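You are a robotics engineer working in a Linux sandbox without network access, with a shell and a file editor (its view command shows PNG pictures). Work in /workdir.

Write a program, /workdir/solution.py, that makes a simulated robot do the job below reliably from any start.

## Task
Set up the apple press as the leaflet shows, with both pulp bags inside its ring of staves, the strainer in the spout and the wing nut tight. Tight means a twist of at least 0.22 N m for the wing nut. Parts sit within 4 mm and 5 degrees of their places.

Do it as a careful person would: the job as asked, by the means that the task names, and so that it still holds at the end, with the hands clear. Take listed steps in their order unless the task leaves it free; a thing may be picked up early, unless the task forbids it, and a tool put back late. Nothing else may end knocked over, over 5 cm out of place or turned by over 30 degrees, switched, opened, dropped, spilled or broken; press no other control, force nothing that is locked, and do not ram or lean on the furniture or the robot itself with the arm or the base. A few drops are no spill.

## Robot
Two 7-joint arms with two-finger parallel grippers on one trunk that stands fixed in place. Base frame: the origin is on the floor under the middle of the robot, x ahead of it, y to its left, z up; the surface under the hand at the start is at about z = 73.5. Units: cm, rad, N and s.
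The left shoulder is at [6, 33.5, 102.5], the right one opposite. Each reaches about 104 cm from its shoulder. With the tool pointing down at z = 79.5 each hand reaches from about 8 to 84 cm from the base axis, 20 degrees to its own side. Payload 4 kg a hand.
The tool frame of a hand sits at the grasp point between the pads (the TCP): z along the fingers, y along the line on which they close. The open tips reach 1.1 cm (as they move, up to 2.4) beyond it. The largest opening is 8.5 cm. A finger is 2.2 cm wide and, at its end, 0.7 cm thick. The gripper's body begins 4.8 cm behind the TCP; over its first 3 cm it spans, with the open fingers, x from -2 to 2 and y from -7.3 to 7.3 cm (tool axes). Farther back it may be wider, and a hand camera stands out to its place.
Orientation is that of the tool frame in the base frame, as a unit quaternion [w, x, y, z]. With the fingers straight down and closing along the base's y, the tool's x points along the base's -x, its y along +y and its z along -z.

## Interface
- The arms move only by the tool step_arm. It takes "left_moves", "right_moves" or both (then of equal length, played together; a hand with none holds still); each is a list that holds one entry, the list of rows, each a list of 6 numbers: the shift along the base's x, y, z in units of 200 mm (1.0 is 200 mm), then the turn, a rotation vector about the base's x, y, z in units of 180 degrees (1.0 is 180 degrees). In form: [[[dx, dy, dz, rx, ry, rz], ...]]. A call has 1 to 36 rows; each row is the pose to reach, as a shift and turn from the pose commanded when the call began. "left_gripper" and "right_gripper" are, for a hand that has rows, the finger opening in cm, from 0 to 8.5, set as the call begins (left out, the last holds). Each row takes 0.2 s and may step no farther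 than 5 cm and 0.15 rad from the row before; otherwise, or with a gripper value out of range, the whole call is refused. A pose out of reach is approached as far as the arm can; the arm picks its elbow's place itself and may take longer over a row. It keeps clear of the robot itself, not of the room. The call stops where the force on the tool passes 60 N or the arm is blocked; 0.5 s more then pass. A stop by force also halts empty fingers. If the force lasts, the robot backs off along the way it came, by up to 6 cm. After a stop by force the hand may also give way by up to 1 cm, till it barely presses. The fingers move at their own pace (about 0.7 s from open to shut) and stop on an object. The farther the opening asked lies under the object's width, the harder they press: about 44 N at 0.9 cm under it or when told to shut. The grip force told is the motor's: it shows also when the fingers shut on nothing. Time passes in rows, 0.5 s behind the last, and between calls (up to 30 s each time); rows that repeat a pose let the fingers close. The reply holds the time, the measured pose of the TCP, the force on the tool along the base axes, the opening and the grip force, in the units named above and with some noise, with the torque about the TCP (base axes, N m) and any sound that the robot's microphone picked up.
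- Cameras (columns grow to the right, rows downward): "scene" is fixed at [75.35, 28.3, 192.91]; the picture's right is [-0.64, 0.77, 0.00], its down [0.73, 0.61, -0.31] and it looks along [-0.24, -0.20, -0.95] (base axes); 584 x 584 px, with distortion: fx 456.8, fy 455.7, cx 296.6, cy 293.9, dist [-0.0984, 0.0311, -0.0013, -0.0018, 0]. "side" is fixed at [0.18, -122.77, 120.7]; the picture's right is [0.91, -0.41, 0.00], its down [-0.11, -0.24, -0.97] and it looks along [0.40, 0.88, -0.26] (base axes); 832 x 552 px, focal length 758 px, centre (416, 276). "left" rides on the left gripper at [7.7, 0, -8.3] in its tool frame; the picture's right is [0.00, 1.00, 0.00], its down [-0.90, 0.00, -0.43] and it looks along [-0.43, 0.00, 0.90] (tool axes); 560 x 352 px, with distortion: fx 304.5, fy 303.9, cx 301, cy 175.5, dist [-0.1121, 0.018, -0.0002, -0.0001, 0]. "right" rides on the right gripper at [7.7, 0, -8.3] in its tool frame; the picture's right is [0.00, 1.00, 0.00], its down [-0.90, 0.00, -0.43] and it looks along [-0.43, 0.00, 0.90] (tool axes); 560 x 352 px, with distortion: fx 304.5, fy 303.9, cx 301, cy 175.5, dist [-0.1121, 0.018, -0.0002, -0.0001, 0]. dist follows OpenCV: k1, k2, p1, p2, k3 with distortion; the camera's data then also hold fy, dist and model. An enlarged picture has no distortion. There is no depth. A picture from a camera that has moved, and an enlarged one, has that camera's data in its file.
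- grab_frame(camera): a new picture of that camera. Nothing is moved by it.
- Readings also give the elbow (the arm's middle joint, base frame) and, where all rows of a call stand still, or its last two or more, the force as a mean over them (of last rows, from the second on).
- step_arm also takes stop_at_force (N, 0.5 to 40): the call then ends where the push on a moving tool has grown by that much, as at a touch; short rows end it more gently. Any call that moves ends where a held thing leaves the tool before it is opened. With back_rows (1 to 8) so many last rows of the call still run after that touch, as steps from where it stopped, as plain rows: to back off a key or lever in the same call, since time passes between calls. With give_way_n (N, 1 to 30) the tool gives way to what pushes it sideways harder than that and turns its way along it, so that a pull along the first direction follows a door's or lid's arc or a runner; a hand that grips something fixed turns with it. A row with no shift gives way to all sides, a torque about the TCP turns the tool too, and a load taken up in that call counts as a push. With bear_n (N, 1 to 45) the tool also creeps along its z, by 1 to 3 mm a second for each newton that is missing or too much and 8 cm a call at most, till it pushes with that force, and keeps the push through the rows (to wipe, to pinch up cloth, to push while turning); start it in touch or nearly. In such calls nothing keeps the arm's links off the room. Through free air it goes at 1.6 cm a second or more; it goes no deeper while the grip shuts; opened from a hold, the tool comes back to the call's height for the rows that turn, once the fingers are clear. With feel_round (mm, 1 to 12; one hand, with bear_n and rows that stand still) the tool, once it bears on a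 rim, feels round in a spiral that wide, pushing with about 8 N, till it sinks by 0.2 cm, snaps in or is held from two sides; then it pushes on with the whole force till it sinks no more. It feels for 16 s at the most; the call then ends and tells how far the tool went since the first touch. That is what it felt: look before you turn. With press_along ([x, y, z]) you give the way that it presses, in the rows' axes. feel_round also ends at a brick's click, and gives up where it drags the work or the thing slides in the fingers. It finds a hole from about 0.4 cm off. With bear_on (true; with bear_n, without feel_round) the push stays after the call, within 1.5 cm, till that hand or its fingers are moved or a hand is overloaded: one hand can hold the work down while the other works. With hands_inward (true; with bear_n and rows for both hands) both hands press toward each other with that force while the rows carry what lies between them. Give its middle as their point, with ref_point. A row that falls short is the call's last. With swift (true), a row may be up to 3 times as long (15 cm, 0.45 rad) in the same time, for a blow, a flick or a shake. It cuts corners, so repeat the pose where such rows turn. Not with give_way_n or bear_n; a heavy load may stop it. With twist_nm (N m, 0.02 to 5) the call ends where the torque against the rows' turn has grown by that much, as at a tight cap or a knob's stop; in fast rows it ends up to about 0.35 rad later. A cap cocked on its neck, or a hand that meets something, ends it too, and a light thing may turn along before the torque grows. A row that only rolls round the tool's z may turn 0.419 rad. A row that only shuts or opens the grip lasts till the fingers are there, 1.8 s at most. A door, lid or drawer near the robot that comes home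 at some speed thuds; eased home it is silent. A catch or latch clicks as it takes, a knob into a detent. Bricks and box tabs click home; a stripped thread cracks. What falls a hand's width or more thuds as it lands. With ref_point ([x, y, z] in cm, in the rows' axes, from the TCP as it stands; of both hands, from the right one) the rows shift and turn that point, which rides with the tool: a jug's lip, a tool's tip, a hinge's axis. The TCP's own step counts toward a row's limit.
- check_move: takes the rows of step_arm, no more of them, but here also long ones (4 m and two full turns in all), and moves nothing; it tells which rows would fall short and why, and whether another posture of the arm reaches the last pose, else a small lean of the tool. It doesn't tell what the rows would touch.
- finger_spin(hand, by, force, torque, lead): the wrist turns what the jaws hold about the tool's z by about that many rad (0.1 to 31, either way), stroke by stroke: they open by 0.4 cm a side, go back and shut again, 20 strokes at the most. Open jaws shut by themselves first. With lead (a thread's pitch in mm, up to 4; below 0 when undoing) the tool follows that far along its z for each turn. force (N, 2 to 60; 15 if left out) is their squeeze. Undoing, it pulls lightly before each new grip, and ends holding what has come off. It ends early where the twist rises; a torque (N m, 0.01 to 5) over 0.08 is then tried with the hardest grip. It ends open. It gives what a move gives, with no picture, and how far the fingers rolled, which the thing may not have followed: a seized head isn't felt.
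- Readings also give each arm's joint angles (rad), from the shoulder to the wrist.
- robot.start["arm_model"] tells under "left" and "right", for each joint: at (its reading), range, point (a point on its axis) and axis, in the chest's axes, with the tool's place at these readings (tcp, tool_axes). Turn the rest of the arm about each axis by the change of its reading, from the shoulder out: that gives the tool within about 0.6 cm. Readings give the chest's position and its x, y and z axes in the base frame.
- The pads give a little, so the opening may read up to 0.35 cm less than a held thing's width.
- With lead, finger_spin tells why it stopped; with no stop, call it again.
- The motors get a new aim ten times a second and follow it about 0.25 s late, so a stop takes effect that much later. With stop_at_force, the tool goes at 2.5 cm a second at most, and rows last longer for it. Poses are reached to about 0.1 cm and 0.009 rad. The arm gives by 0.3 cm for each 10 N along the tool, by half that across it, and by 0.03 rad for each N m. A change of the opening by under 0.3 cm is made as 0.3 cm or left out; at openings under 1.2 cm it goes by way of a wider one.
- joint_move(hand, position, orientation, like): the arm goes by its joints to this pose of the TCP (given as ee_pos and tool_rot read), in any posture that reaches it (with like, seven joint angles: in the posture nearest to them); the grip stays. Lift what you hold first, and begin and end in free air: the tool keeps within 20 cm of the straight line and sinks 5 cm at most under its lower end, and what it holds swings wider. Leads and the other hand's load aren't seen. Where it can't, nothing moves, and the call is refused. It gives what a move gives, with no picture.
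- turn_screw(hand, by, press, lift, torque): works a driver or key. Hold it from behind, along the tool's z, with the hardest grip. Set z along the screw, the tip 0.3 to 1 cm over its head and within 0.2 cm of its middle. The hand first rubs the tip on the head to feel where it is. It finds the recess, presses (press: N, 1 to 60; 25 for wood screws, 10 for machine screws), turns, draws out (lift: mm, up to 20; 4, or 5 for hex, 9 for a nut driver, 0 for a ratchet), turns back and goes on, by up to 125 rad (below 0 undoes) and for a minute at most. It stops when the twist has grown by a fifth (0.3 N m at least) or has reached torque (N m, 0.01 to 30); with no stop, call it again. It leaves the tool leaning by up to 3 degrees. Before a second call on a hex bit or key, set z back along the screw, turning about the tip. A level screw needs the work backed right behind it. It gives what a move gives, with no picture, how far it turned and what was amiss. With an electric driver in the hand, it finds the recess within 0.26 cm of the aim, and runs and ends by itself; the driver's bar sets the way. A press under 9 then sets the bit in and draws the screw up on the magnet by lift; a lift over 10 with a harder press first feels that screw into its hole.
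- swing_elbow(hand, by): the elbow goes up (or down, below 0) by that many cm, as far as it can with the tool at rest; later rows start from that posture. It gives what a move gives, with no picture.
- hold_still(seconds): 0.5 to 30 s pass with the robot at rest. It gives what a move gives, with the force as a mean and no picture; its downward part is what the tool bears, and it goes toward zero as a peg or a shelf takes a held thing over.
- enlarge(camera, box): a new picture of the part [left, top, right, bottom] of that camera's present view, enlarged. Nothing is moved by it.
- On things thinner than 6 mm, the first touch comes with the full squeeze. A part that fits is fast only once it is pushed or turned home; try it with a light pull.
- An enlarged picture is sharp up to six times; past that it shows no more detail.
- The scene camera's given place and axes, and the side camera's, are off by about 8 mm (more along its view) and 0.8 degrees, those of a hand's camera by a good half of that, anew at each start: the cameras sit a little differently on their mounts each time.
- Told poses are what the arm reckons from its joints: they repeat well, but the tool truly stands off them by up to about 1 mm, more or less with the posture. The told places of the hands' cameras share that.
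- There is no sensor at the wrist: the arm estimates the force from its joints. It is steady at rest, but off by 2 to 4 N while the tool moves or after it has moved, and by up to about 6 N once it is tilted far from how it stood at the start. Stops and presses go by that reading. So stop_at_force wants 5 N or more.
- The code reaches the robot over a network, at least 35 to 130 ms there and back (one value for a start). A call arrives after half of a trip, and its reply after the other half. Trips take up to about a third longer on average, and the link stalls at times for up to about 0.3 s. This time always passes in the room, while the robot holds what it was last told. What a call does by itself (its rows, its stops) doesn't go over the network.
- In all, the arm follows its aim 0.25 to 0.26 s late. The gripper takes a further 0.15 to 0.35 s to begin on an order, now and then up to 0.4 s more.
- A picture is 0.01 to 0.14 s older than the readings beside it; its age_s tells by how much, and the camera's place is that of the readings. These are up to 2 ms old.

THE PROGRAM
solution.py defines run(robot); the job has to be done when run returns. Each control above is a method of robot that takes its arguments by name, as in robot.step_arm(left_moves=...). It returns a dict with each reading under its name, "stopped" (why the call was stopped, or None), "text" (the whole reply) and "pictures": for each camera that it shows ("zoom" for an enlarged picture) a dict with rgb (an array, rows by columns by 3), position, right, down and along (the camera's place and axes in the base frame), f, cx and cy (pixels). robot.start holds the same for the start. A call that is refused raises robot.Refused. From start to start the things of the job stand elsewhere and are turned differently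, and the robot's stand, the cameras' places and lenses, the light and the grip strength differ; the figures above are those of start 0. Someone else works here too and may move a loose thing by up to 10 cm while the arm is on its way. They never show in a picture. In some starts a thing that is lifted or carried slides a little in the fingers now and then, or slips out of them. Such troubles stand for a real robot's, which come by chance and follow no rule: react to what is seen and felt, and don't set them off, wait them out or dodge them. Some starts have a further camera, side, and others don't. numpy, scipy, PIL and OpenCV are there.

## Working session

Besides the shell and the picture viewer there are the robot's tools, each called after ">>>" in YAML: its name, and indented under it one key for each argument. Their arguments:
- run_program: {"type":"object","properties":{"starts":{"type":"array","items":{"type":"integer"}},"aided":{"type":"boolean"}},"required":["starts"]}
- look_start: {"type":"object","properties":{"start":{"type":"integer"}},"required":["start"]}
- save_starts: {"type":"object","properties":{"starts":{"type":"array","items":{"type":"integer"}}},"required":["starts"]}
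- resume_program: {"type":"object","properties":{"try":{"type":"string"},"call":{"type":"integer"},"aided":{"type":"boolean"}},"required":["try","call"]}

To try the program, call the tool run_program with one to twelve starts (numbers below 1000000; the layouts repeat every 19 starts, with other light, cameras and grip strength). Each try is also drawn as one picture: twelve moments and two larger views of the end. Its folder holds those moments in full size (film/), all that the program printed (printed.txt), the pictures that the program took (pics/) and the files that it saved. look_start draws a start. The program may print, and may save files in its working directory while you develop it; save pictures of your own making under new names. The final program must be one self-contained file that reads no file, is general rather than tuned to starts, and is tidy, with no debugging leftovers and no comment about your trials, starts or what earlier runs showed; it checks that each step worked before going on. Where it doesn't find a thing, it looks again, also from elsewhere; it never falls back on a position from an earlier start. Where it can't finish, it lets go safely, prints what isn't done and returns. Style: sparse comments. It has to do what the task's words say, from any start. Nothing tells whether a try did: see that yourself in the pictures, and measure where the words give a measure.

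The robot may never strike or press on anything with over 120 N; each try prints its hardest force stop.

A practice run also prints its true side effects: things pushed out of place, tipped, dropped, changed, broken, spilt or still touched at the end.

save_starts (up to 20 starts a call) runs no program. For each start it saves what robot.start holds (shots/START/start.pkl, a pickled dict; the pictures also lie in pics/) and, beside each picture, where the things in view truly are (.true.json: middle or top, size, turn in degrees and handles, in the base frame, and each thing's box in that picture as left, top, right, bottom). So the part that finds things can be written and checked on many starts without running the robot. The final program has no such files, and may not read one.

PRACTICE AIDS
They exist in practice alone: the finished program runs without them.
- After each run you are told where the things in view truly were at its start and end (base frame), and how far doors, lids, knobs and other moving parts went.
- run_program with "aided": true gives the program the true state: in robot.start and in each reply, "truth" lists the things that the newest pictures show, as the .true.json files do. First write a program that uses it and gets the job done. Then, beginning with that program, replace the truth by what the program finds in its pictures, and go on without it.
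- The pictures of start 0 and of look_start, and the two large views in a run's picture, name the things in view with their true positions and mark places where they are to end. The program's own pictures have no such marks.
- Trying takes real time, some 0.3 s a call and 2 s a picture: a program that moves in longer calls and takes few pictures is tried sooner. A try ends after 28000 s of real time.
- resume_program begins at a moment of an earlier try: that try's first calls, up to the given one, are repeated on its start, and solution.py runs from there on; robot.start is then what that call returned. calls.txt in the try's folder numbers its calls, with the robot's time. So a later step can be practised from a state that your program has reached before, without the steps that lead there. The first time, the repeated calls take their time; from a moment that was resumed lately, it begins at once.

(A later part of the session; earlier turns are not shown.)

>>> run_program:
  starts: [163,164,165,166,167,168,169,170,171,172,173,174]

```text
start 163: the program ran to its end; ended at 1446 s after 634 calls; force stops 0; side effects: none; picture: runs/050_start163/film.png
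truly, at the start (base frame, cm): apple press pan middle [63.1, 8.7, 83.4], turned 92.0 degrees; beech stave middle [70.6, 33.1, 79.6], turned -19.0 degrees; beech stave middle [75.7, 31.3, 79.6], turned -19.0 degrees; beech stave middle [80.8, 29.6, 79.6], turned -19.0 degrees; beech stave middle [68.9, 28.1, 79.6], turned -19.0 degrees; beech stave middle [74.1, 26.4, 79.6], turned -19.0 degrees; beech stave middle [79.2, 24.6, 79.6], turned -19.0 degrees; beech stave middle [62.1, -8.6, 79.6], turned -10.0 degrees; beech stave middle [67.4, -9.6, 79.6], turned -10.0 degrees; beech stave middle [72.7, -10.5, 79.6], turned -10.0 degrees; beech stave middle [61.2, -13.8, 79.6], turned -10.0 degrees; beech stave middle [66.5, -14.7, 79.6], turned -10.0 degrees; beech stave middle [71.8, -15.6, 79.6], turned -10.0 degrees; apple pulp bag middle [76.3, 49.8, 76.5], turned 163.0 degrees; apple pulp bag middle [55.1, 44.7, 76.5], turned -8.0 degrees; spout strainer middle [46.2, 28.6, 75.8], turned -93.0 degrees
truly, at the end (base frame, cm): apple press pan middle [63.1, 8.7, 83.4], turned 92.0 degrees; beech stave middle [60.5, 2.8, 84.0], turned -13.0 degrees; beech stave middle [63.7, 2.9, 84.0], turned 17.0 degrees; beech stave middle [67.8, 7.3, 84.0], turned -103.0 degrees; beech stave middle [63.3, 14.5, 84.0], turned -13.0 degrees; beech stave middle [66.0, 13.0, 84.0], turned -43.0 degrees; beech stave middle [67.7, 10.4, 84.0], turned -73.0 degrees; beech stave middle [57.6, 12.7, 84.0], turned 47.0 degrees; beech stave middle [60.2, 14.4, 84.0], turned 17.0 degrees; beech stave middle [66.3, 4.5, 84.0], turned 47.0 degrees; beech stave middle [56.1, 10.0, 84.0], turned -103.0 degrees; beech stave middle [56.2, 6.9, 84.0], turned 107.0 degrees; beech stave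 middle [57.8, 4.2, 84.0], turned -43.0 degrees; apple pulp bag middle [61.9, 11.4, 81.5], turned 92.0 degrees; apple pulp bag middle [62.2, 5.7, 81.5], turned -85.0 degrees; spout strainer middle [73.9, 9.0, 80.4], turned 92.0 degrees
The press is set up and its wing nut is tight.

start 164: the program ran to its end; ended at 1355 s after 607 calls; force stops 0; side effects: none; picture: runs/050_start164/film.png
truly, at the start (base frame, cm): apple press pan middle [55.9, -0.7, 83.4], turned -82.0 degrees; beech stave middle [53.1, 23.9, 79.6], turned -11.0 degrees; beech stave middle [58.4, 22.9, 79.6], turned -11.0 degrees; beech stave middle [63.7, 21.8, 79.6], turned -11.0 degrees; beech stave middle [52.1, 18.8, 79.6], turned -11.0 degrees; beech stave middle [57.4, 17.8, 79.6], turned -11.0 degrees; beech stave middle [62.7, 16.7, 79.6], turned -11.0 degrees; beech stave middle [49.5, -18.2, 79.6], turned 3.0 degrees; beech stave middle [54.9, -17.9, 79.6], turned 3.0 degrees; beech stave middle [60.2, -17.6, 79.6], turned 3.0 degrees; beech stave middle [49.7, -23.4, 79.6], turned 3.0 degrees; beech stave middle [55.1, -23.1, 79.6], turned 3.0 degrees; beech stave middle [60.5, -22.8, 79.6], turned 3.0 degrees; apple pulp bag middle [42.0, 32.4, 76.5], turned -152.0 degrees; apple pulp bag middle [39.9, 51.1, 76.5], turned 66.0 degrees; spout strainer middle [39.2, 22.3, 75.8], turned -92.0 degrees
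truly, at the end (base frame, cm): apple press pan middle [55.9, -0.7, 83.4], turned -82.0 degrees; beech stave middle [52.3, 3.1, 84.0], turned 53.0 degrees; beech stave middle [53.5, -5.3, 84.0], turned -37.0 degrees; beech stave middle [62.6, 1.9, 84.0], turned -67.0 degrees; beech stave middle [51.6, -2.9, 84.0], turned -66.0 degrees; beech stave middle [60.7, 4.3, 84.0], turned -37.0 degrees; beech stave middle [63.0, -1.2, 84.0], turned -97.0 degrees; beech stave middle [54.7, 5.0, 84.0], turned 23.0 degrees; beech stave middle [57.8, 5.4, 84.0], turned -7.0 degrees; beech stave middle [61.9, -4.1, 84.0], turned 53.0 degrees; beech stave middle [51.2, 0.2, 84.0], turned 83.0 degrees; beech stave middle [56.4, -6.4, 84.0], turned 173.0 degrees; beech stave middle [59.5, -6.0, 84.0], turned 23.0 degrees; apple pulp bag middle [56.8, 2.2, 81.5], turned 99.0 degrees; apple pulp bag middle [57.6, -3.5, 81.5], turned -78.0 degrees; spout strainer middle [45.2, -2.2, 80.4], turned 98.0 degrees
The press is set up and its wing nut is tight.

start 165: the program ran to its end; ended at 1351 s after 603 calls; force stops 0; side effects: none; picture: runs/050_start165/film.png
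truly, at the start (base frame, cm): apple press pan middle [64.4, 13.7, 83.4], turned -92.0 degrees; beech stave middle [59.3, 34.9, 79.6], turned 11.0 degrees; beech stave middle [64.6, 35.9, 79.6], turned 11.0 degrees; beech stave middle [69.9, 37.0, 79.6], turned 11.0 degrees; beech stave middle [60.3, 29.8, 79.6], turned 11.0 degrees; beech stave middle [65.6, 30.8, 79.6], turned 11.0 degrees; beech stave middle [70.9, 31.9, 79.6], turned 11.0 degrees; beech stave middle [60.7, -3.1, 79.6], turned -18.0 degrees; beech stave middle [65.8, -4.8, 79.6], turned -18.0 degrees; beech stave middle [71.0, -6.4, 79.6], turned -18.0 degrees; beech stave middle [59.1, -8.1, 79.6], turned -18.0 degrees; beech stave middle [64.2, -9.7, 79.6], turned -18.0 degrees; beech stave middle [69.4, -11.4, 79.6], turned -18.0 degrees; apple pulp bag middle [44.5, 45.7, 76.5], turned -31.0 degrees; apple pulp bag middle [45.7, 58.8, 76.5], turned -105.0 degrees; spout strainer middle [43.2, 30.6, 75.8], turned -116.0 degrees
truly, at the end (base frame, cm): apple press pan middle [64.4, 13.7, 83.4], turned -92.0 degrees; beech stave middle [67.3, 19.4, 84.0], turned -17.0 degrees; beech stave middle [70.0, 17.8, 84.0], turned -47.0 degrees; beech stave middle [71.4, 15.0, 84.0], turned -77.0 degrees; beech stave middle [63.8, 7.9, 84.0], turned -17.0 degrees; beech stave middle [66.9, 7.8, 84.0], turned 13.0 degrees; beech stave middle [69.6, 9.3, 84.0], turned 43.0 degrees; beech stave middle [61.5, 18.1, 84.0], turned 43.0 degrees; beech stave middle [64.2, 19.5, 84.0], turned 13.0 degrees; beech stave middle [71.3, 11.9, 84.0], turned 73.0 degrees; beech stave middle [59.9, 15.5, 84.0], turned 73.0 degrees; beech stave middle [59.8, 12.4, 84.0], turned -77.0 degrees; beech stave middle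 [61.2, 9.6, 84.0], turned -47.0 degrees; apple pulp bag middle [65.8, 16.5, 81.5], turned 88.0 degrees; apple pulp bag middle [65.6, 10.7, 81.5], turned -90.0 degrees; spout strainer middle [53.6, 14.1, 80.4], turned 88.0 degrees
The press is set up and its wing nut is tight.

start 166: the program ran to its end; ended at 1327 s after 592 calls; force stops 0; side effects: none; picture: runs/050_start166/film.png
truly, at the start (base frame, cm): apple press pan middle [49.6, 13.1, 83.4], turned -97.0 degrees; beech stave middle [43.7, 35.7, 79.6], turned 4.0 degrees; beech stave middle [49.1, 36.1, 79.6], turned 4.0 degrees; beech stave middle [54.5, 36.4, 79.6], turned 4.0 degrees; beech stave middle [44.1, 30.5, 79.6], turned 4.0 degrees; beech stave middle [49.5, 30.9, 79.6], turned 4.0 degrees; beech stave middle [54.9, 31.2, 79.6], turned 4.0 degrees; beech stave middle [45.1, -2.9, 79.6], turned 0.0 degrees; beech stave middle [50.5, -2.9, 79.6], turned 0.0 degrees; beech stave middle [55.9, -2.9, 79.6], turned 0.0 degrees; beech stave middle [45.1, -8.1, 79.6], turned 0.0 degrees; beech stave middle [50.5, -8.1, 79.6], turned 0.0 degrees; beech stave middle [55.9, -8.1, 79.6], turned 0.0 degrees; apple pulp bag middle [33.8, 48.4, 76.5], turned -33.0 degrees; apple pulp bag middle [49.6, 47.5, 76.5], turned 75.0 degrees; spout strainer middle [33.0, 34.5, 75.8], turned -93.0 degrees
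truly, at the end (base frame, cm): apple press pan middle [49.6, 13.1, 83.4], turned -97.0 degrees; beech stave middle [45.2, 15.3, 84.0], turned 68.0 degrees; beech stave middle [44.9, 12.2, 84.0], turned 98.0 degrees; beech stave middle [53.1, 18.5, 84.0], turned -23.0 degrees; beech stave middle [47.1, 17.7, 84.0], turned 38.0 degrees; beech stave middle [50.1, 18.9, 84.0], turned 8.0 degrees; beech stave middle [48.5, 7.5, 84.0], turned -23.0 degrees; beech stave middle [55.6, 16.6, 84.0], turned 127.0 degrees; beech stave middle [56.7, 13.7, 84.0], turned 98.0 degrees; beech stave middle [56.4, 10.7, 84.0], turned 67.0 degrees; beech stave middle [46.1, 9.3, 84.0], turned 128.0 degrees; beech stave middle [51.6, 7.0, 84.0], turned 7.0 degrees; beech stave middle [54.5, 8.2, 84.0], turned -142.0 degrees; apple pulp bag middle [51.2, 15.7, 81.5], turned 82.0 degrees; apple pulp bag middle [50.4, 10.1, 81.5], turned -95.0 degrees; spout strainer middle [39.0, 14.6, 80.4], turned -97.0 degrees
The press is set up and its wing nut is tight.

start 167: the program ran to its end; ended at 1332 s after 602 calls; force stops 0; side effects: none; picture: runs/050_start167/film.png
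truly, at the start (base frame, cm): apple press pan middle [63.2, 16.6, 83.4], turned -96.0 degrees; beech stave middle [54.5, 38.5, 79.6], turned -1.0 degrees; beech stave middle [59.9, 38.4, 79.6], turned -1.0 degrees; beech stave middle [65.3, 38.3, 79.6], turned -1.0 degrees; beech stave middle [54.4, 33.3, 79.6], turned -1.0 degrees; beech stave middle [59.8, 33.2, 79.6], turned -1.0 degrees; beech stave middle [65.2, 33.1, 79.6], turned -1.0 degrees; beech stave middle [50.0, -6.4, 79.6], turned 31.0 degrees; beech stave middle [54.6, -3.7, 79.6], turned 31.0 degrees; beech stave middle [59.3, -0.9, 79.6], turned 31.0 degrees; beech stave middle [52.6, -10.9, 79.6], turned 31.0 degrees; beech stave middle [57.3, -8.2, 79.6], turned 31.0 degrees; beech stave middle [61.9, -5.4, 79.6], turned 31.0 degrees; apple pulp bag middle [46.5, 51.9, 76.5], turned -156.0 degrees; apple pulp bag middle [55.0, 62.2, 76.5], turned -180.0 degrees; spout strainer middle [43.5, 38.8, 75.8], turned -79.0 degrees
truly, at the end (base frame, cm): apple press pan middle [63.2, 16.6, 83.4], turned -96.0 degrees; beech stave middle [58.5, 15.6, 84.0], turned -81.0 degrees; beech stave middle [62.2, 10.9, 84.0], turned -21.0 degrees; beech stave middle [68.1, 11.8, 84.0], turned -141.0 degrees; beech stave middle [58.8, 18.7, 84.0], turned -111.0 degrees; beech stave middle [63.5, 22.5, 84.0], turned 9.0 degrees; beech stave middle [69.1, 20.2, 84.0], turned -51.0 degrees; beech stave middle [60.6, 21.2, 84.0], turned 39.0 degrees; beech stave middle [66.6, 22.1, 84.0], turned 159.0 degrees; beech stave middle [70.3, 17.4, 84.0], turned -81.0 degrees; beech stave middle [59.7, 12.7, 84.0], turned 129.0 degrees; beech stave middle [65.3, 10.6, 84.0], turned 9.0 degrees; beech stave middle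 [70.0, 14.3, 84.0], turned 69.0 degrees; apple pulp bag middle [64.8, 19.3, 81.5], turned 83.0 degrees; apple pulp bag middle [64.3, 13.6, 81.5], turned -94.0 degrees; spout strainer middle [52.5, 17.8, 80.4], turned -96.0 degrees
The press is set up and its wing nut is tight.

start 168: the program ran to its end; ended at 1440 s after 630 calls; force stops 0; side effects: none; picture: runs/050_start168/film.png
truly, at the start (base frame, cm): apple press pan middle [65.0, 12.9, 83.4], turned -85.0 degrees; beech stave middle [60.4, 37.7, 79.6], turned -8.0 degrees; beech stave middle [65.7, 36.9, 79.6], turned -8.0 degrees; beech stave middle [71.1, 36.1, 79.6], turned -8.0 degrees; beech stave middle [59.6, 32.5, 79.6], turned -8.0 degrees; beech stave middle [65.0, 31.8, 79.6], turned -8.0 degrees; beech stave middle [70.3, 31.0, 79.6], turned -8.0 degrees; beech stave middle [59.4, -4.1, 79.6], turned -4.0 degrees; beech stave middle [64.7, -4.4, 79.6], turned -4.0 degrees; beech stave middle [70.1, -4.8, 79.6], turned -4.0 degrees; beech stave middle [59.0, -9.3, 79.6], turned -4.0 degrees; beech stave middle [64.4, -9.6, 79.6], turned -4.0 degrees; beech stave middle [69.8, -10.0, 79.6], turned -4.0 degrees; apple pulp bag middle [57.1, 56.8, 76.5], turned 71.0 degrees; apple pulp bag middle [42.0, 49.3, 76.5], turned 131.0 degrees; spout strainer middle [51.4, 36.6, 75.8], turned -90.0 degrees
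truly, at the end (base frame, cm): apple press pan middle [65.0, 12.9, 83.4], turned -85.0 degrees; beech stave middle [65.1, 7.0, 84.0], turned -10.0 degrees; beech stave middle [68.2, 7.3, 84.0], turned 20.0 degrees; beech stave middle [72.0, 11.9, 84.0], turned -100.0 degrees; beech stave middle [67.2, 18.8, 84.0], turned -10.0 degrees; beech stave middle [70.0, 17.5, 84.0], turned -40.0 degrees; beech stave middle [71.8, 15.0, 84.0], turned -70.0 degrees; beech stave middle [61.6, 16.8, 84.0], turned 50.0 degrees; beech stave middle [64.1, 18.6, 84.0], turned 20.0 degrees; beech stave middle [70.7, 9.1, 84.0], turned 50.0 degrees; beech stave middle [60.3, 14.0, 84.0], turned -100.0 degrees; beech stave middle [60.5, 10.9, 84.0], turned -70.0 degrees; beech stave middle [62.3, 8.4, 84.0], turned -40.0 degrees; apple pulp bag middle [66.2, 15.7, 81.5], turned 94.0 degrees; apple pulp bag middle [66.4, 10.0, 81.5], turned -85.0 degrees; spout strainer middle [54.2, 12.0, 80.4], turned 95.0 degrees
Trouble: the plate was missed
The press is set up and its wing nut is tight.

start 169: the program ran to its end; ended at 1386 s after 599 calls; force stops 0; side effects: none; picture: runs/050_start169/film.png
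truly, at the start (base frame, cm): apple press pan middle [60.6, 16.3, 83.4], turned 89.0 degrees; beech stave middle [54.4, 40.6, 79.6], turned -7.0 degrees; beech stave middle [59.8, 39.9, 79.6], turned -7.0 degrees; beech stave middle [65.1, 39.3, 79.6], turned -7.0 degrees; beech stave middle [53.8, 35.4, 79.6], turned -7.0 degrees; beech stave middle [59.1, 34.8, 79.6], turned -7.0 degrees; beech stave middle [64.5, 34.1, 79.6], turned -7.0 degrees; beech stave middle [52.1, -6.0, 79.6], turned 15.0 degrees; beech stave middle [57.3, -4.6, 79.6], turned 15.0 degrees; beech stave middle [62.5, -3.2, 79.6], turned 15.0 degrees; beech stave middle [53.5, -11.0, 79.6], turned 15.0 degrees; beech stave middle [58.7, -9.6, 79.6], turned 15.0 degrees; beech stave middle [63.9, -8.2, 79.6], turned 15.0 degrees; apple pulp bag middle [49.7, 49.3, 76.5], turned 107.0 degrees; apple pulp bag middle [45.9, 63.4, 76.5], turned 63.0 degrees; spout strainer middle [42.5, 32.1, 75.8], turned -93.0 degrees
truly, at the end (base frame, cm): apple press pan middle [60.6, 16.3, 83.4], turned 89.0 degrees; beech stave middle [63.8, 20.4, 84.0], turned -46.0 degrees; beech stave middle [65.3, 17.7, 84.0], turned -76.0 degrees; beech stave middle [65.2, 14.6, 84.0], turned 74.0 degrees; beech stave middle [57.8, 10.6, 84.0], turned -17.0 degrees; beech stave middle [60.9, 10.5, 84.0], turned -167.0 degrees; beech stave middle [63.6, 12.0, 84.0], turned 44.0 degrees; beech stave middle [55.3, 20.6, 84.0], turned 44.0 degrees; beech stave middle [58.0, 22.1, 84.0], turned -166.0 degrees; beech stave middle [61.1, 22.0, 84.0], turned -17.0 degrees; beech stave middle [53.7, 18.0, 84.0], turned -106.0 degrees; beech stave middle [53.6, 14.9, 84.0], turned -76.0 degrees; beech stave middle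 [55.1, 12.1, 84.0], turned -46.0 degrees; apple pulp bag middle [59.6, 19.1, 81.5], turned 87.0 degrees; apple pulp bag middle [59.3, 13.4, 81.5], turned -88.0 degrees; spout strainer middle [71.4, 16.0, 80.4], turned -91.0 degrees
The press is set up and its wing nut is tight.

start 170: the program ran to its end; ended at 1472 s after 635 calls; force stops 0; side effects: none; picture: runs/050_start170/film.png
truly, at the start (base frame, cm): apple press pan middle [64.3, 1.6, 83.4], turned -89.0 degrees; beech stave middle [58.9, 24.6, 79.6], turned -6.0 degrees; beech stave middle [64.3, 24.0, 79.6], turned -6.0 degrees; beech stave middle [69.7, 23.4, 79.6], turned -6.0 degrees; beech stave middle [58.4, 19.4, 79.6], turned -6.0 degrees; beech stave middle [63.7, 18.8, 79.6], turned -6.0 degrees; beech stave middle [69.1, 18.3, 79.6], turned -6.0 degrees; beech stave middle [61.6, -14.8, 79.6], turned 5.0 degrees; beech stave middle [67.0, -14.4, 79.6], turned 5.0 degrees; beech stave middle [72.3, -13.9, 79.6], turned 5.0 degrees; beech stave middle [62.0, -20.0, 79.6], turned 5.0 degrees; beech stave middle [67.4, -19.6, 79.6], turned 5.0 degrees; beech stave middle [72.8, -19.1, 79.6], turned 5.0 degrees; apple pulp bag middle [51.0, 36.6, 76.5], turned -177.0 degrees; apple pulp bag middle [53.3, 49.4, 76.5], turned -110.0 degrees; spout strainer middle [51.7, 21.9, 75.8], turned -89.0 degrees
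truly, at the end (base frame, cm): apple press pan middle [64.3, 1.6, 83.4], turned -89.0 degrees; beech stave middle [61.3, -2.8, 84.0], turned -44.0 degrees; beech stave middle [64.0, -4.3, 84.0], turned -14.0 degrees; beech stave middle [69.6, 5.9, 84.0], turned -44.0 degrees; beech stave middle [63.8, 7.4, 84.0], turned 16.0 degrees; beech stave middle [66.9, 7.4, 84.0], turned -14.0 degrees; beech stave middle [71.2, 3.2, 84.0], turned -74.0 degrees; beech stave middle [61.1, 5.8, 84.0], turned 46.0 degrees; beech stave middle [67.1, -4.2, 84.0], turned 16.0 degrees; beech stave middle [71.3, 0.1, 84.0], turned 76.0 degrees; beech stave middle [59.7, 3.0, 84.0], turned -104.0 degrees; beech stave middle [59.7, -0.1, 84.0], turned 106.0 degrees; beech stave middle [69.8, -2.6, 84.0], turned 46.0 degrees; apple pulp bag middle [65.5, -1.3, 81.5], turned -89.0 degrees; apple pulp bag middle [65.4, 4.5, 81.5], turned 91.0 degrees; spout strainer middle [53.5, 1.3, 80.4], turned 92.0 degrees
Trouble: the block has been moved
The press is set up and its wing nut is tight.

start 171: the program ran to its end; ended at 1506 s after 619 calls; force stops 0; side effects: none; picture: runs/050_start171/film.png
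truly, at the start (base frame, cm): apple press pan middle [54.5, 2.1, 83.4], turned -90.0 degrees; beech stave middle [46.2, 31.7, 79.6], turned 6.0 degrees; beech stave middle [51.5, 32.3, 79.6], turned 6.0 degrees; beech stave middle [56.9, 32.9, 79.6], turned 6.0 degrees; beech stave middle [46.8, 26.5, 79.6], turned 6.0 degrees; beech stave middle [52.1, 27.1, 79.6], turned 6.0 degrees; beech stave middle [57.5, 27.7, 79.6], turned 6.0 degrees; beech stave middle [34.9, -14.0, 79.6], turned 1.0 degrees; beech stave middle [40.3, -13.9, 79.6], turned 1.0 degrees; beech stave middle [45.7, -13.8, 79.6], turned 1.0 degrees; beech stave middle [35.0, -19.2, 79.6], turned 1.0 degrees; beech stave middle [40.4, -19.1, 79.6], turned 1.0 degrees; beech stave middle [45.8, -19.0, 79.6], turned 1.0 degrees; apple pulp bag middle [34.2, 8.1, 76.5], turned 154.0 degrees; apple pulp bag middle [33.6, 53.8, 76.5], turned 16.0 degrees; spout strainer middle [34.6, 27.8, 75.8], turned -95.0 degrees
truly, at the end (base frame, cm): apple press pan middle [54.5, 2.1, 83.4], turned -90.0 degrees; beech stave middle [51.5, 6.3, 84.0], turned 45.0 degrees; beech stave middle [57.3, -3.7, 84.0], turned -165.0 degrees; beech stave middle [61.5, 3.6, 84.0], turned -75.0 degrees; beech stave middle [54.2, -3.7, 84.0], turned 165.0 degrees; beech stave middle [60.0, 6.4, 84.0], turned 135.0 degrees; beech stave middle [61.5, 0.6, 84.0], turned -105.0 degrees; beech stave middle [54.2, 7.9, 84.0], turned -165.0 degrees; beech stave middle [51.5, -2.1, 84.0], turned 135.0 degrees; beech stave middle [60.0, -2.1, 84.0], turned -135.0 degrees; beech stave middle [49.9, 3.7, 84.0], turned -105.0 degrees; beech stave middle [49.9, 0.6, 84.0], turned 105.0 degrees; beech stave middle [57.3, 7.9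, 84.0], turned 165.0 degrees; apple pulp bag middle [55.8, -0.8, 81.5], turned -86.0 degrees; apple pulp bag middle [55.8, 4.9, 81.5], turned 90.0 degrees; spout strainer middle [43.7, 2.1, 80.4], turned 90.0 degrees
Trouble: the hoop slipped out of the fingers
The press is set up and its wing nut is tight.

start 172: the program ran to its end; ended at 1373 s after 607 calls; force stops 0; side effects: none; picture: runs/050_start172/film.png
truly, at the start (base frame, cm): apple press pan middle [55.6, 8.3, 83.4], turned -89.0 degrees; beech stave middle [49.2, 37.0, 79.6], turned -10.0 degrees; beech stave middle [54.5, 36.1, 79.6], turned -10.0 degrees; beech stave middle [59.8, 35.2, 79.6], turned -10.0 degrees; beech stave middle [48.3, 31.9, 79.6], turned -10.0 degrees; beech stave middle [53.6, 31.0, 79.6], turned -10.0 degrees; beech stave middle [59.0, 30.1, 79.6], turned -10.0 degrees; beech stave middle [46.8, -8.7, 79.6], turned -5.0 degrees; beech stave middle [52.2, -9.2, 79.6], turned -5.0 degrees; beech stave middle [57.5, -9.6, 79.6], turned -5.0 degrees; beech stave middle [46.4, -13.9, 79.6], turned -5.0 degrees; beech stave middle [51.7, -14.3, 79.6], turned -5.0 degrees; beech stave middle [57.1, -14.8, 79.6], turned -5.0 degrees; apple pulp bag middle [74.3, 44.7, 76.5], turned 99.0 degrees; apple pulp bag middle [77.5, 31.7, 76.5], turned 54.0 degrees; spout strainer middle [37.0, 34.1, 75.8], turned -78.0 degrees
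truly, at the end (base frame, cm): apple press pan middle [55.6, 8.3, 83.4], turned -89.0 degrees; beech stave middle [55.4, 2.5, 84.0], turned -14.0 degrees; beech stave middle [58.5, 2.6, 84.0], turned -164.0 degrees; beech stave middle [62.6, 6.8, 84.0], turned -104.0 degrees; beech stave middle [58.3, 14.1, 84.0], turned -14.0 degrees; beech stave middle [61.0, 12.6, 84.0], turned -44.0 degrees; beech stave middle [62.6, 9.9, 84.0], turned -74.0 degrees; beech stave middle [52.6, 12.5, 84.0], turned 46.0 degrees; beech stave middle [55.2, 14.0, 84.0], turned 16.0 degrees; beech stave middle [61.1, 4.2, 84.0], turned 46.0 degrees; beech stave middle [51.0, 9.8, 84.0], turned 76.0 degrees; beech stave middle [51.0, 6.7, 84.0], turned -74.0 degrees; beech stave middle [52.6, 4.0, 84.0], turned -44.0 degrees; apple pulp bag middle [56.8, 5.4, 81.5], turned -89.0 degrees; apple pulp bag middle [56.8, 11.1, 81.5], turned 92.0 degrees; spout strainer middle [44.8, 8.1, 80.4], turned -89.0 degrees
The press is set up and its wing nut is tight.

start 173: the program ran to its end; ended at 1400 s after 585 calls; force stops 0; side effects: none; picture: runs/050_start173/film.png
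truly, at the start (base frame, cm): apple press pan middle [53.0, 4.7, 83.4], turned -97.0 degrees; beech stave middle [49.4, 26.2, 79.6], turned -1.0 degrees; beech stave middle [54.8, 26.0, 79.6], turned -1.0 degrees; beech stave middle [60.2, 25.9, 79.6], turned -1.0 degrees; beech stave middle [49.3, 21.0, 79.6], turned -1.0 degrees; beech stave middle [54.7, 20.8, 79.6], turned -1.0 degrees; beech stave middle [60.1, 20.7, 79.6], turned -1.0 degrees; beech stave middle [38.8, -12.5, 79.6], turned 2.0 degrees; beech stave middle [44.2, -12.3, 79.6], turned 2.0 degrees; beech stave middle [49.6, -12.2, 79.6], turned 2.0 degrees; beech stave middle [39.0, -17.7, 79.6], turned 2.0 degrees; beech stave middle [44.4, -17.5, 79.6], turned 2.0 degrees; beech stave middle [49.8, -17.4, 79.6], turned 2.0 degrees; apple pulp bag middle [30.9, 35.7, 76.5], turned -60.0 degrees; apple pulp bag middle [44.6, 45.8, 76.5], turned 163.0 degrees; spout strainer middle [41.1, 28.3, 75.8], turned -93.0 degrees
truly, at the end (base frame, cm): apple press pan middle [53.1, 4.7, 83.4], turned -97.0 degrees; beech stave middle [56.4, 10.1, 84.0], turned -22.0 degrees; beech stave middle [55.1, -1.3, 84.0], turned -172.0 degrees; beech stave middle [58.0, -0.1, 84.0], turned 38.0 degrees; beech stave middle [52.1, -0.9, 84.0], turned 158.0 degrees; beech stave middle [60.2, 5.5, 84.0], turned -82.0 degrees; beech stave middle [59.8, 2.4, 84.0], turned -112.0 degrees; beech stave middle [50.5, 9.3, 84.0], turned -142.0 degrees; beech stave middle [53.4, 10.5, 84.0], turned -172.0 degrees; beech stave middle [58.9, 8.3, 84.0], turned 128.0 degrees; beech stave middle [48.7, 6.8, 84.0], turned -112.0 degrees; beech stave middle [48.4, 3.7, 84.0], turned -82.0 degrees; beech stave middle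 [49.6, 0.9, 84.0], turned -52.0 degrees; apple pulp bag middle [54.7, 7.3, 81.5], turned 83.0 degrees; apple pulp bag middle [54.0, 1.8, 81.5], turned -95.0 degrees; spout strainer middle [42.3, 6.0, 80.4], turned 83.0 degrees
The press is set up and its wing nut is tight.

start 174: the program ran to its end; ended at 1599 s after 707 calls; force stops 0; side effects: none; picture: runs/050_start174/film.png
truly, at the start (base frame, cm): apple press pan middle [55.5, 10.6, 83.4], turned -94.0 degrees; beech stave middle [53.9, 32.7, 79.6], turned 12.0 degrees; beech stave middle [59.2, 33.9, 79.6], turned 12.0 degrees; beech stave middle [64.5, 35.0, 79.6], turned 12.0 degrees; beech stave middle [55.0, 27.6, 79.6], turned 12.0 degrees; beech stave middle [60.3, 28.8, 79.6], turned 12.0 degrees; beech stave middle [65.6, 30.0, 79.6], turned 12.0 degrees; beech stave middle [54.3, -6.6, 79.6], turned 7.0 degrees; beech stave middle [59.6, -6.0, 79.6], turned 7.0 degrees; beech stave middle [65.0, -5.3, 79.6], turned 7.0 degrees; beech stave middle [54.9, -11.8, 79.6], turned 7.0 degrees; beech stave middle [60.3, -11.1, 79.6], turned 7.0 degrees; beech stave middle [65.6, -10.5, 79.6], turned 7.0 degrees; apple pulp bag middle [65.9, 44.7, 76.5], turned 102.0 degrees; apple pulp bag middle [54.3, 46.6, 76.5], turned -47.0 degrees; spout strainer middle [43.1, 36.0, 75.8], turned -128.0 degrees
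truly, at the end (base frame, cm): apple press pan middle [55.5, 10.6, 83.4], turned -94.0 degrees; beech stave middle [54.7, 4.9, 84.0], turned -19.0 degrees; beech stave middle [57.8, 4.6, 84.0], turned -169.0 degrees; beech stave middle [60.6, 6.0, 84.0], turned -139.0 degrees; beech stave middle [61.1, 14.4, 84.0], turned 131.0 degrees; beech stave middle [62.5, 11.6, 84.0], turned 101.0 degrees; beech stave middle [62.3, 8.5, 84.0], turned 71.0 degrees; beech stave middle [52.7, 15.0, 84.0], turned -139.0 degrees; beech stave middle [55.5, 16.4, 84.0], turned -169.0 degrees; beech stave middle [58.6, 16.2, 84.0], turned -19.0 degrees; beech stave middle [51.0, 12.4, 84.0], turned -110.0 degrees; beech stave middle [50.8, 9.3, 84.0], turned -79.0 degrees; beech stave middle [52.1, 6.6, 84.0], turned 131.0 degrees; apple pulp bag middle [56.7, 13.3, 81.5], turned 87.0 degrees; apple pulp bag middle [56.5, 7.5, 81.5], turned -91.0 degrees; spout strainer middle [44.7, 11.3, 80.4], turned 86.0 degrees
Trouble: the pan does not take the wing nut
Trouble: the wing nut slipped out of the fingers
The press is set up and its wing nut is tight.
```

```bash
cd /workdir/w; cat > t68.py <<'E'
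import glob,cv2,numpy as np,sys
ims=[]
for r in sorted(glob.glob('/workdir/runs/%s_start*'%sys.argv[1])):
    fs=sorted(glob.glob(r+'/pics/*zoom.png'),key=lambda f:int(f.split('/')[-1].split('_')[0]))
    im=cv2.imread(fs[-1]); im=cv2.resize(im,(560,352)); cv2.putText(im,r[-3:],(8,28),0,1,(0,255,0),2); ims.append(im)
while len(ims)%3: ims.append(ims[0]*0)
cv2.imwrite('a.png',np.vstack([np.hstack(ims[i:i+3]) for i in range(0,len(ims),3)]))
E
python t68.py 050
```

```text
(no output)
```

View /workdir/w/a.png

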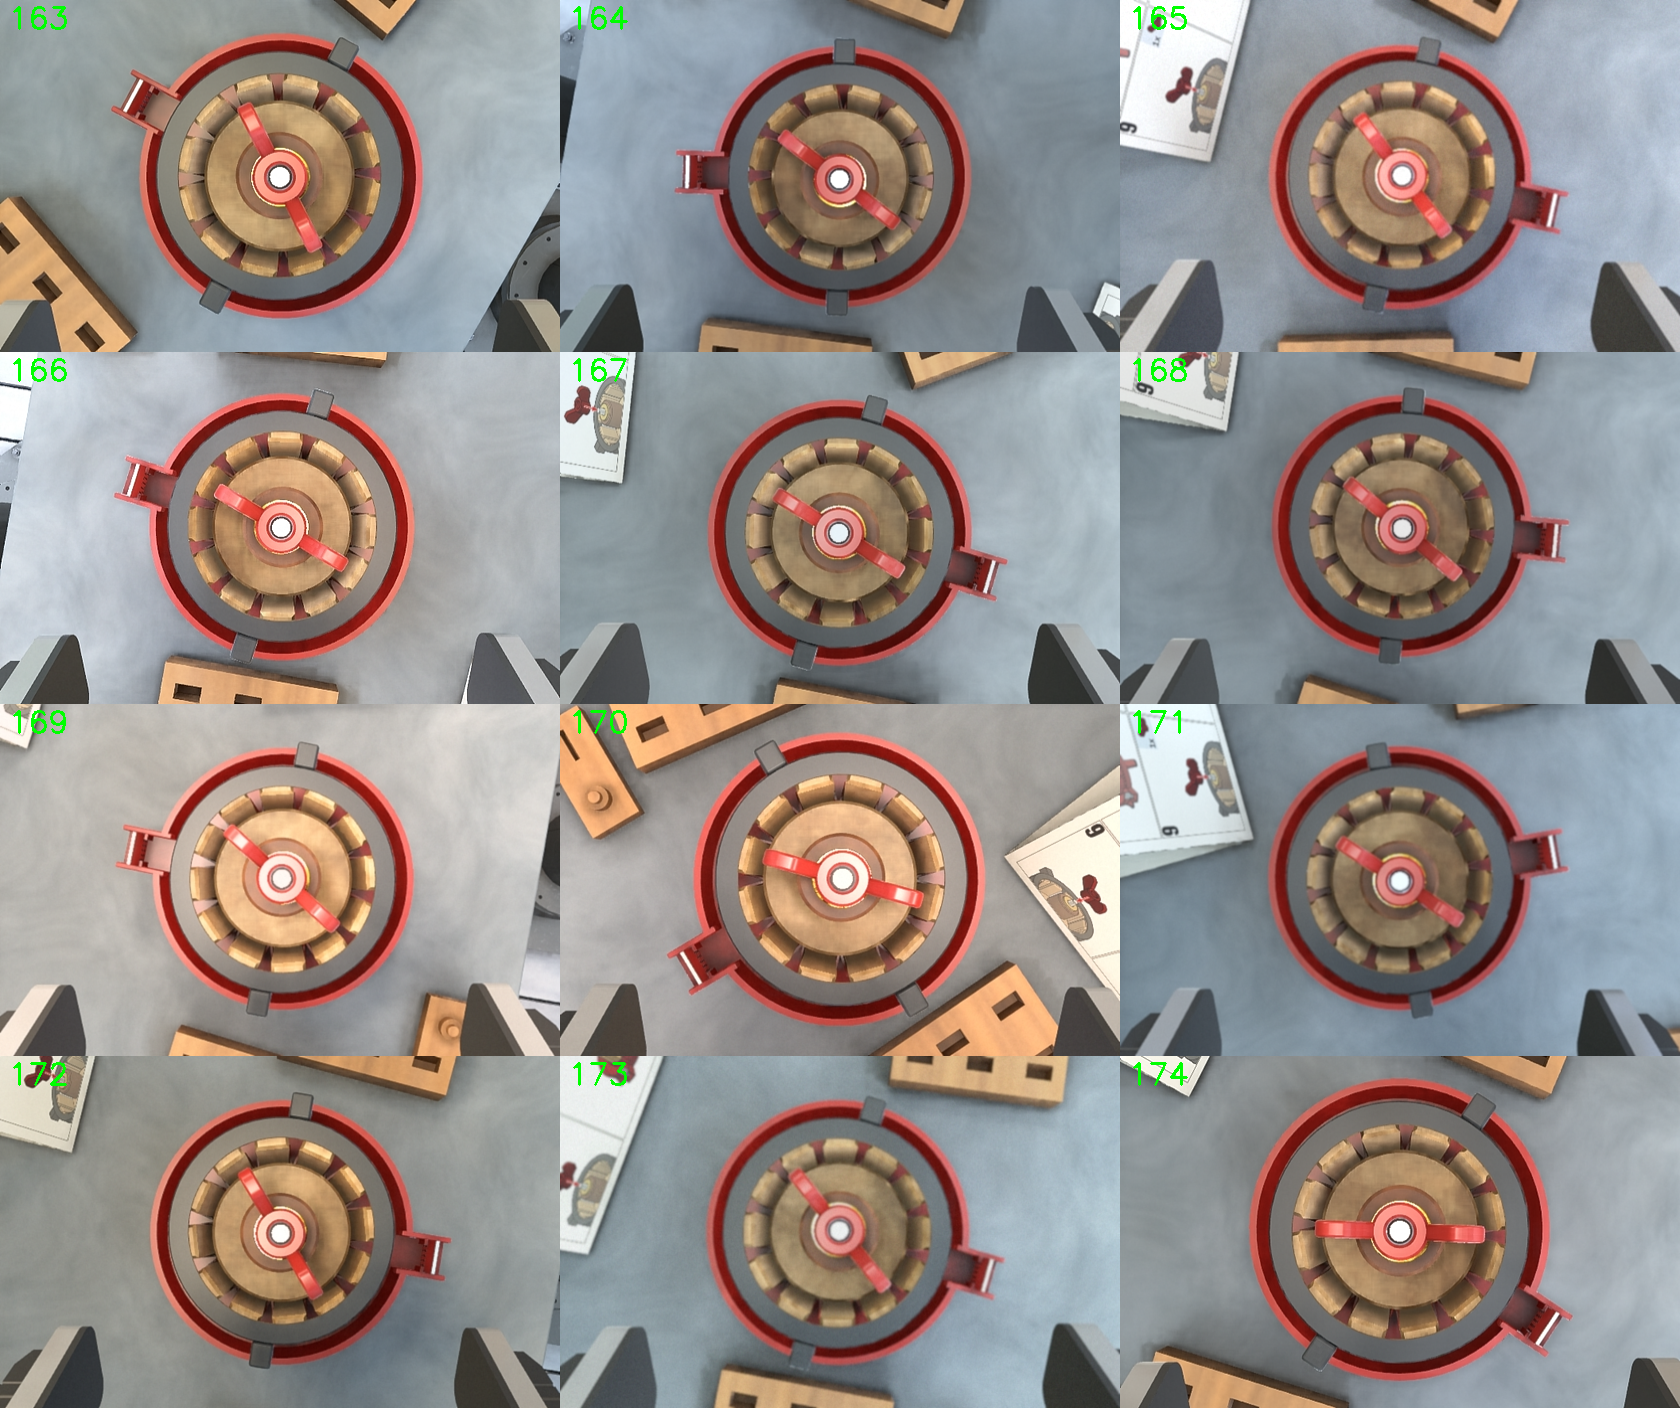

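View /workdir/runs/050_start174/film.png

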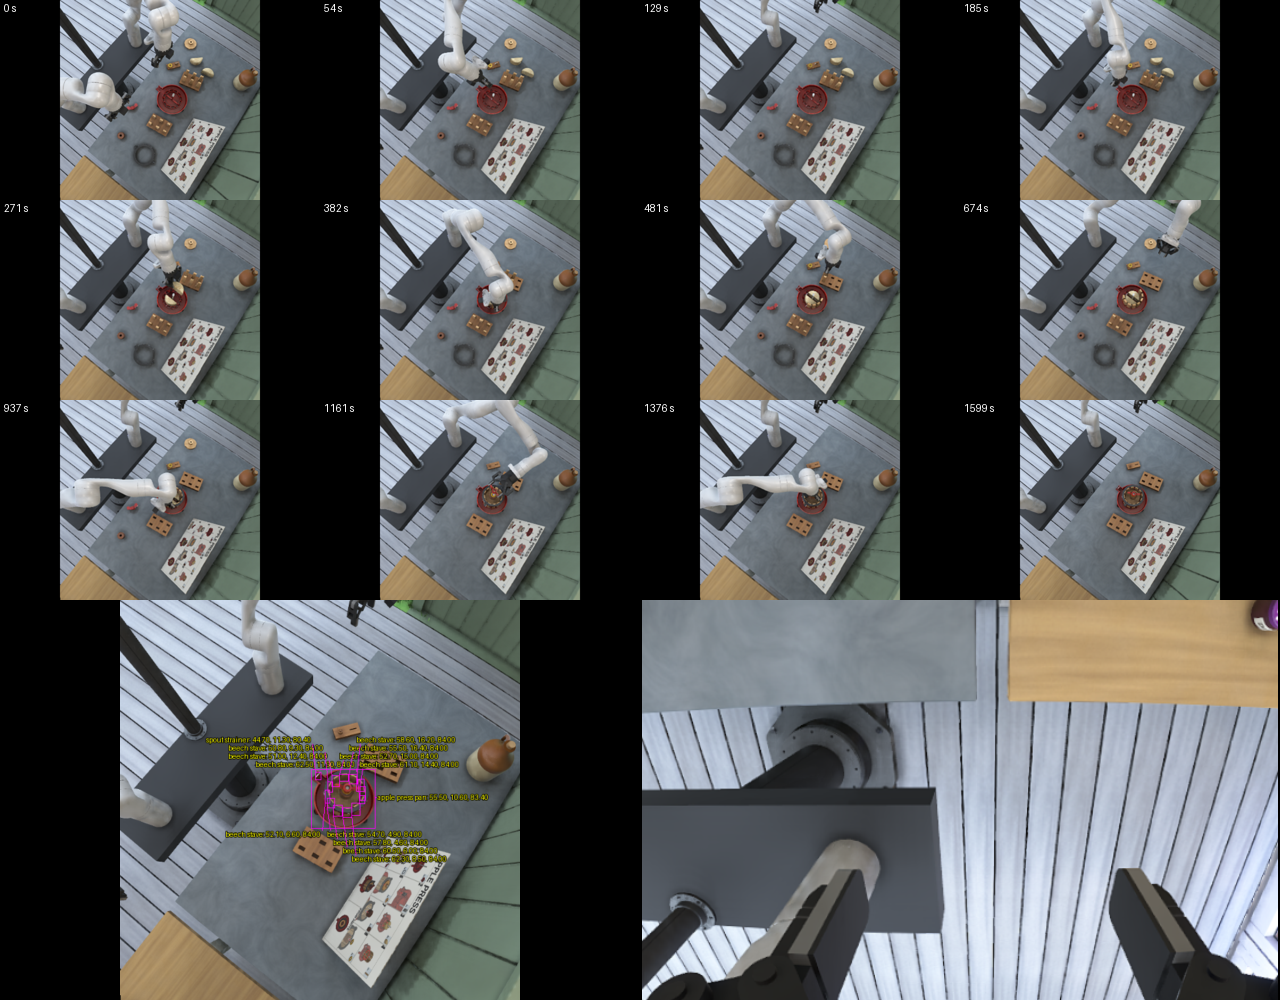

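```bash
cd /workdir/runs && head -3 050_start174/calls.txt | cut -c1-200; wc -l 050_start174/calls.txt; awk 'NR>470 && NR<610' 050_start174/calls.txt | cut -c1-130 | awk '{printf "%s | ", $0} NR%3==0{print ""}' | head -60; ls 050_start174/pics | grep png | tail -60 | tr '\n' ' '
```

```text
1 7.5 s joint_move
2 18.0 s joint_move
3 18.1 s grab_frame
707 050_start174/calls.txt
471 1104.6 s step_arm | 472 1106.4 s step_arm | 473 1110.9 s step_arm | 
474 1113.8 s joint_move | 475 1116.6 s joint_move | 476 1117.8 s step_arm | 
477 1117.8 s enlarge | 478 1119.0 s step_arm | 479 1119.1 s enlarge | 
480 1123.3 s step_arm | 481 1127.8 s step_arm | 482 1129.6 s step_arm | 
483 1130.8 s step_arm | 484 1130.9 s enlarge | 485 1132.1 s step_arm | 
486 1132.1 s enlarge | 487 1136.3 s step_arm | 488 1137.3 s step_arm | 
489 1141.7 s step_arm | 490 1143.5 s step_arm | 491 1144.7 s step_arm | 
492 1144.8 s enlarge | 493 1146.0 s step_arm | 494 1146.0 s enlarge | 
495 1150.1 s step_arm | 496 1151.1 s step_arm | 497 1152.1 s step_arm | 
498 1153.1 s step_arm | 499 1156.9 s step_arm | 500 1158.7 s step_arm | 
501 1159.8 s step_arm | 502 1159.9 s enlarge | 503 1161.1 s step_arm | 
504 1161.2 s enlarge | 505 1165.2 s step_arm | 506 1166.2 s step_arm | 
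507 1167.2 s step_arm | 508 1168.2 s step_arm | 509 1172.2 s step_arm | 
510 1173.9 s step_arm | 511 1175.1 s step_arm | 512 1175.2 s enlarge | 
513 1176.4 s step_arm | 514 1176.5 s enlarge | 515 1180.5 s step_arm | 
516 1181.5 s step_arm | 517 1186.3 s step_arm | 518 1188.1 s step_arm | 
519 1189.2 s step_arm | 520 1189.3 s enlarge | 521 1190.5 s step_arm | 
522 1190.6 s enlarge | 523 1194.7 s step_arm | 524 1195.7 s step_arm | 
525 1196.6 s step_arm | 526 1197.6 s step_arm | 527 1200.8 s step_arm | 
528 1202.6 s step_arm | 529 1205.9 s joint_move | 530 1208.8 s joint_move | 
531 1210.3 s step_arm | 532 1213.3 s joint_move | 533 1213.4 s grab_frame | 
534 1216.5 s joint_move | 535 1216.6 s grab_frame | 536 1221.2 s joint_move | 
537 1221.3 s grab_frame | 538 1225.7 s joint_move | 539 1225.8 s grab_frame | 
540 1227.7 s joint_move | 541 1227.8 s enlarge | 542 1230.3 s joint_move | 
543 1230.4 s grab_frame | 544 1232.9 s joint_move | 545 1233.0 s grab_frame | 
546 1238.4 s joint_move | 547 1238.5 s grab_frame | 548 1242.6 s joint_move | 
549 1242.7 s grab_frame | 550 1272.2 s joint_move | 551 1272.3 s enlarge | 
552 1274.9 s joint_move | 553 1275.0 s enlarge | 554 1278.8 s joint_move | 
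555 1278.9 s enlarge | 556 1285.6 s joint_move | 557 1285.7 s enlarge | 
558 1303.7 s joint_move | 559 1304.9 s step_arm | 560 1305.0 s enlarge | 
561 1307.8 s step_arm | 562 1308.8 s step_arm | 563 1310.4 s step_arm | 
564 1312.2 s step_arm | 565 1314.0 s step_arm | 566 1315.8 s step_arm | 
567 1320.3 s joint_move | 568 1321.5 s step_arm | 569 1322.7 s step_arm | 
570 1322.8 s enlarge | 571 1324.0 s step_arm | 572 1324.0 s enlarge | 
573 1326.2 s step_arm | 574 1333.2 s joint_move | 575 1335.1 s step_arm | 
576 1335.2 s enlarge | 577 1338.2 s step_arm | 578 1339.8 s step_arm | 
579 1341.1 s step_arm | 580 1342.9 s step_arm | 581 1344.7 s step_arm | 
582 1349.8 s joint_move | 583 1353.2 s step_arm | 584 1358.7 s joint_move | 
585 1363.9 s joint_move | 586 1365.1 s step_arm | 587 1366.3 s step_arm | 
588 1366.4 s enlarge | 589 1367.6 s step_arm | 590 1367.7 s enlarge | 
591 1368.6 s grab_frame | 592 1371.9 s step_arm | 593 1376.4 s step_arm | 
594 1377.8 s step_arm | 595 1379.6 s step_arm | 596 1379.7 s enlarge | 
597 1381.8 s step_arm | 598 1383.2 s joint_move | 599 1383.3 s enlarge | 
600 1387.5 s joint_move | 601 1391.1 s joint_move | 602 1393.0 s step_arm | 
603 1399.2 s joint_move | 604 1400.4 s step_arm | 605 1400.5 s enlarge | 
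606 1401.7 s step_arm | 607 1403.1 s step_arm | 608 1405.1 s step_arm | 
609 1408.3 s step_arm | 469_zoom.png 474_zoom.png 483_zoom.png 485_zoom.png 490_zoom.png 496_zoom.png 505_zoom.png 507_zoom.png 512_zoom.png 516_zoom.png 526_zoom.png 528_zoom.png 533_zoom.png 535_zoom.png 541_zoom.png 543_zoom.png 551_zoom.png 554_zoom.png 562_zoom.png 564_zoom.png 570_zoom.png 572_zoom.png 583_left.png 585_left.png 587_left.png 590_left.png 592_zoom.png 594_left.png 596_left.png 598_left.png 600_left.png 602_zoom.png 604_zoom.png 606_zoom.png 608_zoom.png 612_zoom.png 622_zoom.png 624_zoom.png 628_zoom.png 640_zoom.png 642_zoom.png 643_right.png 649_zoom.png 652_zoom.png 658_zoom.png 664_zoom.png 670_zoom.png 676_zoom.png 682_zoom.png 689_zoom.png 695_zoom.png 701_zoom.png 707_zoom.png 713_zoom.png 719_zoom.png 726_zoom.png 732_zoom.png 754_zoom.png 759_zoom.png 761_zoom.png 
```

```bash
cd /workdir/w && cat > t69.py <<'E'
import glob,cv2,numpy as np,sys
r=sys.argv[1]; ims=[]
for n in sys.argv[2:]:
    f=glob.glob('/workdir/runs/%s/pics/%s_*.png'%(r,n))[0]
    im=cv2.resize(cv2.imread(f),(560,352)); cv2.putText(im,n,(8,28),0,1,(0,255,0),2); ims.append(im)
while len(ims)%3: ims.append(ims[0]*0)
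cv2.imwrite('a.png',np.vstack([np.hstack(ims[i:i+3]) for i in range(0,len(ims),3)]))
E
python t69.py 050_start174 516 526 528 535 572 592 604 612 624 628 640 642
```

```text
(no output)
```

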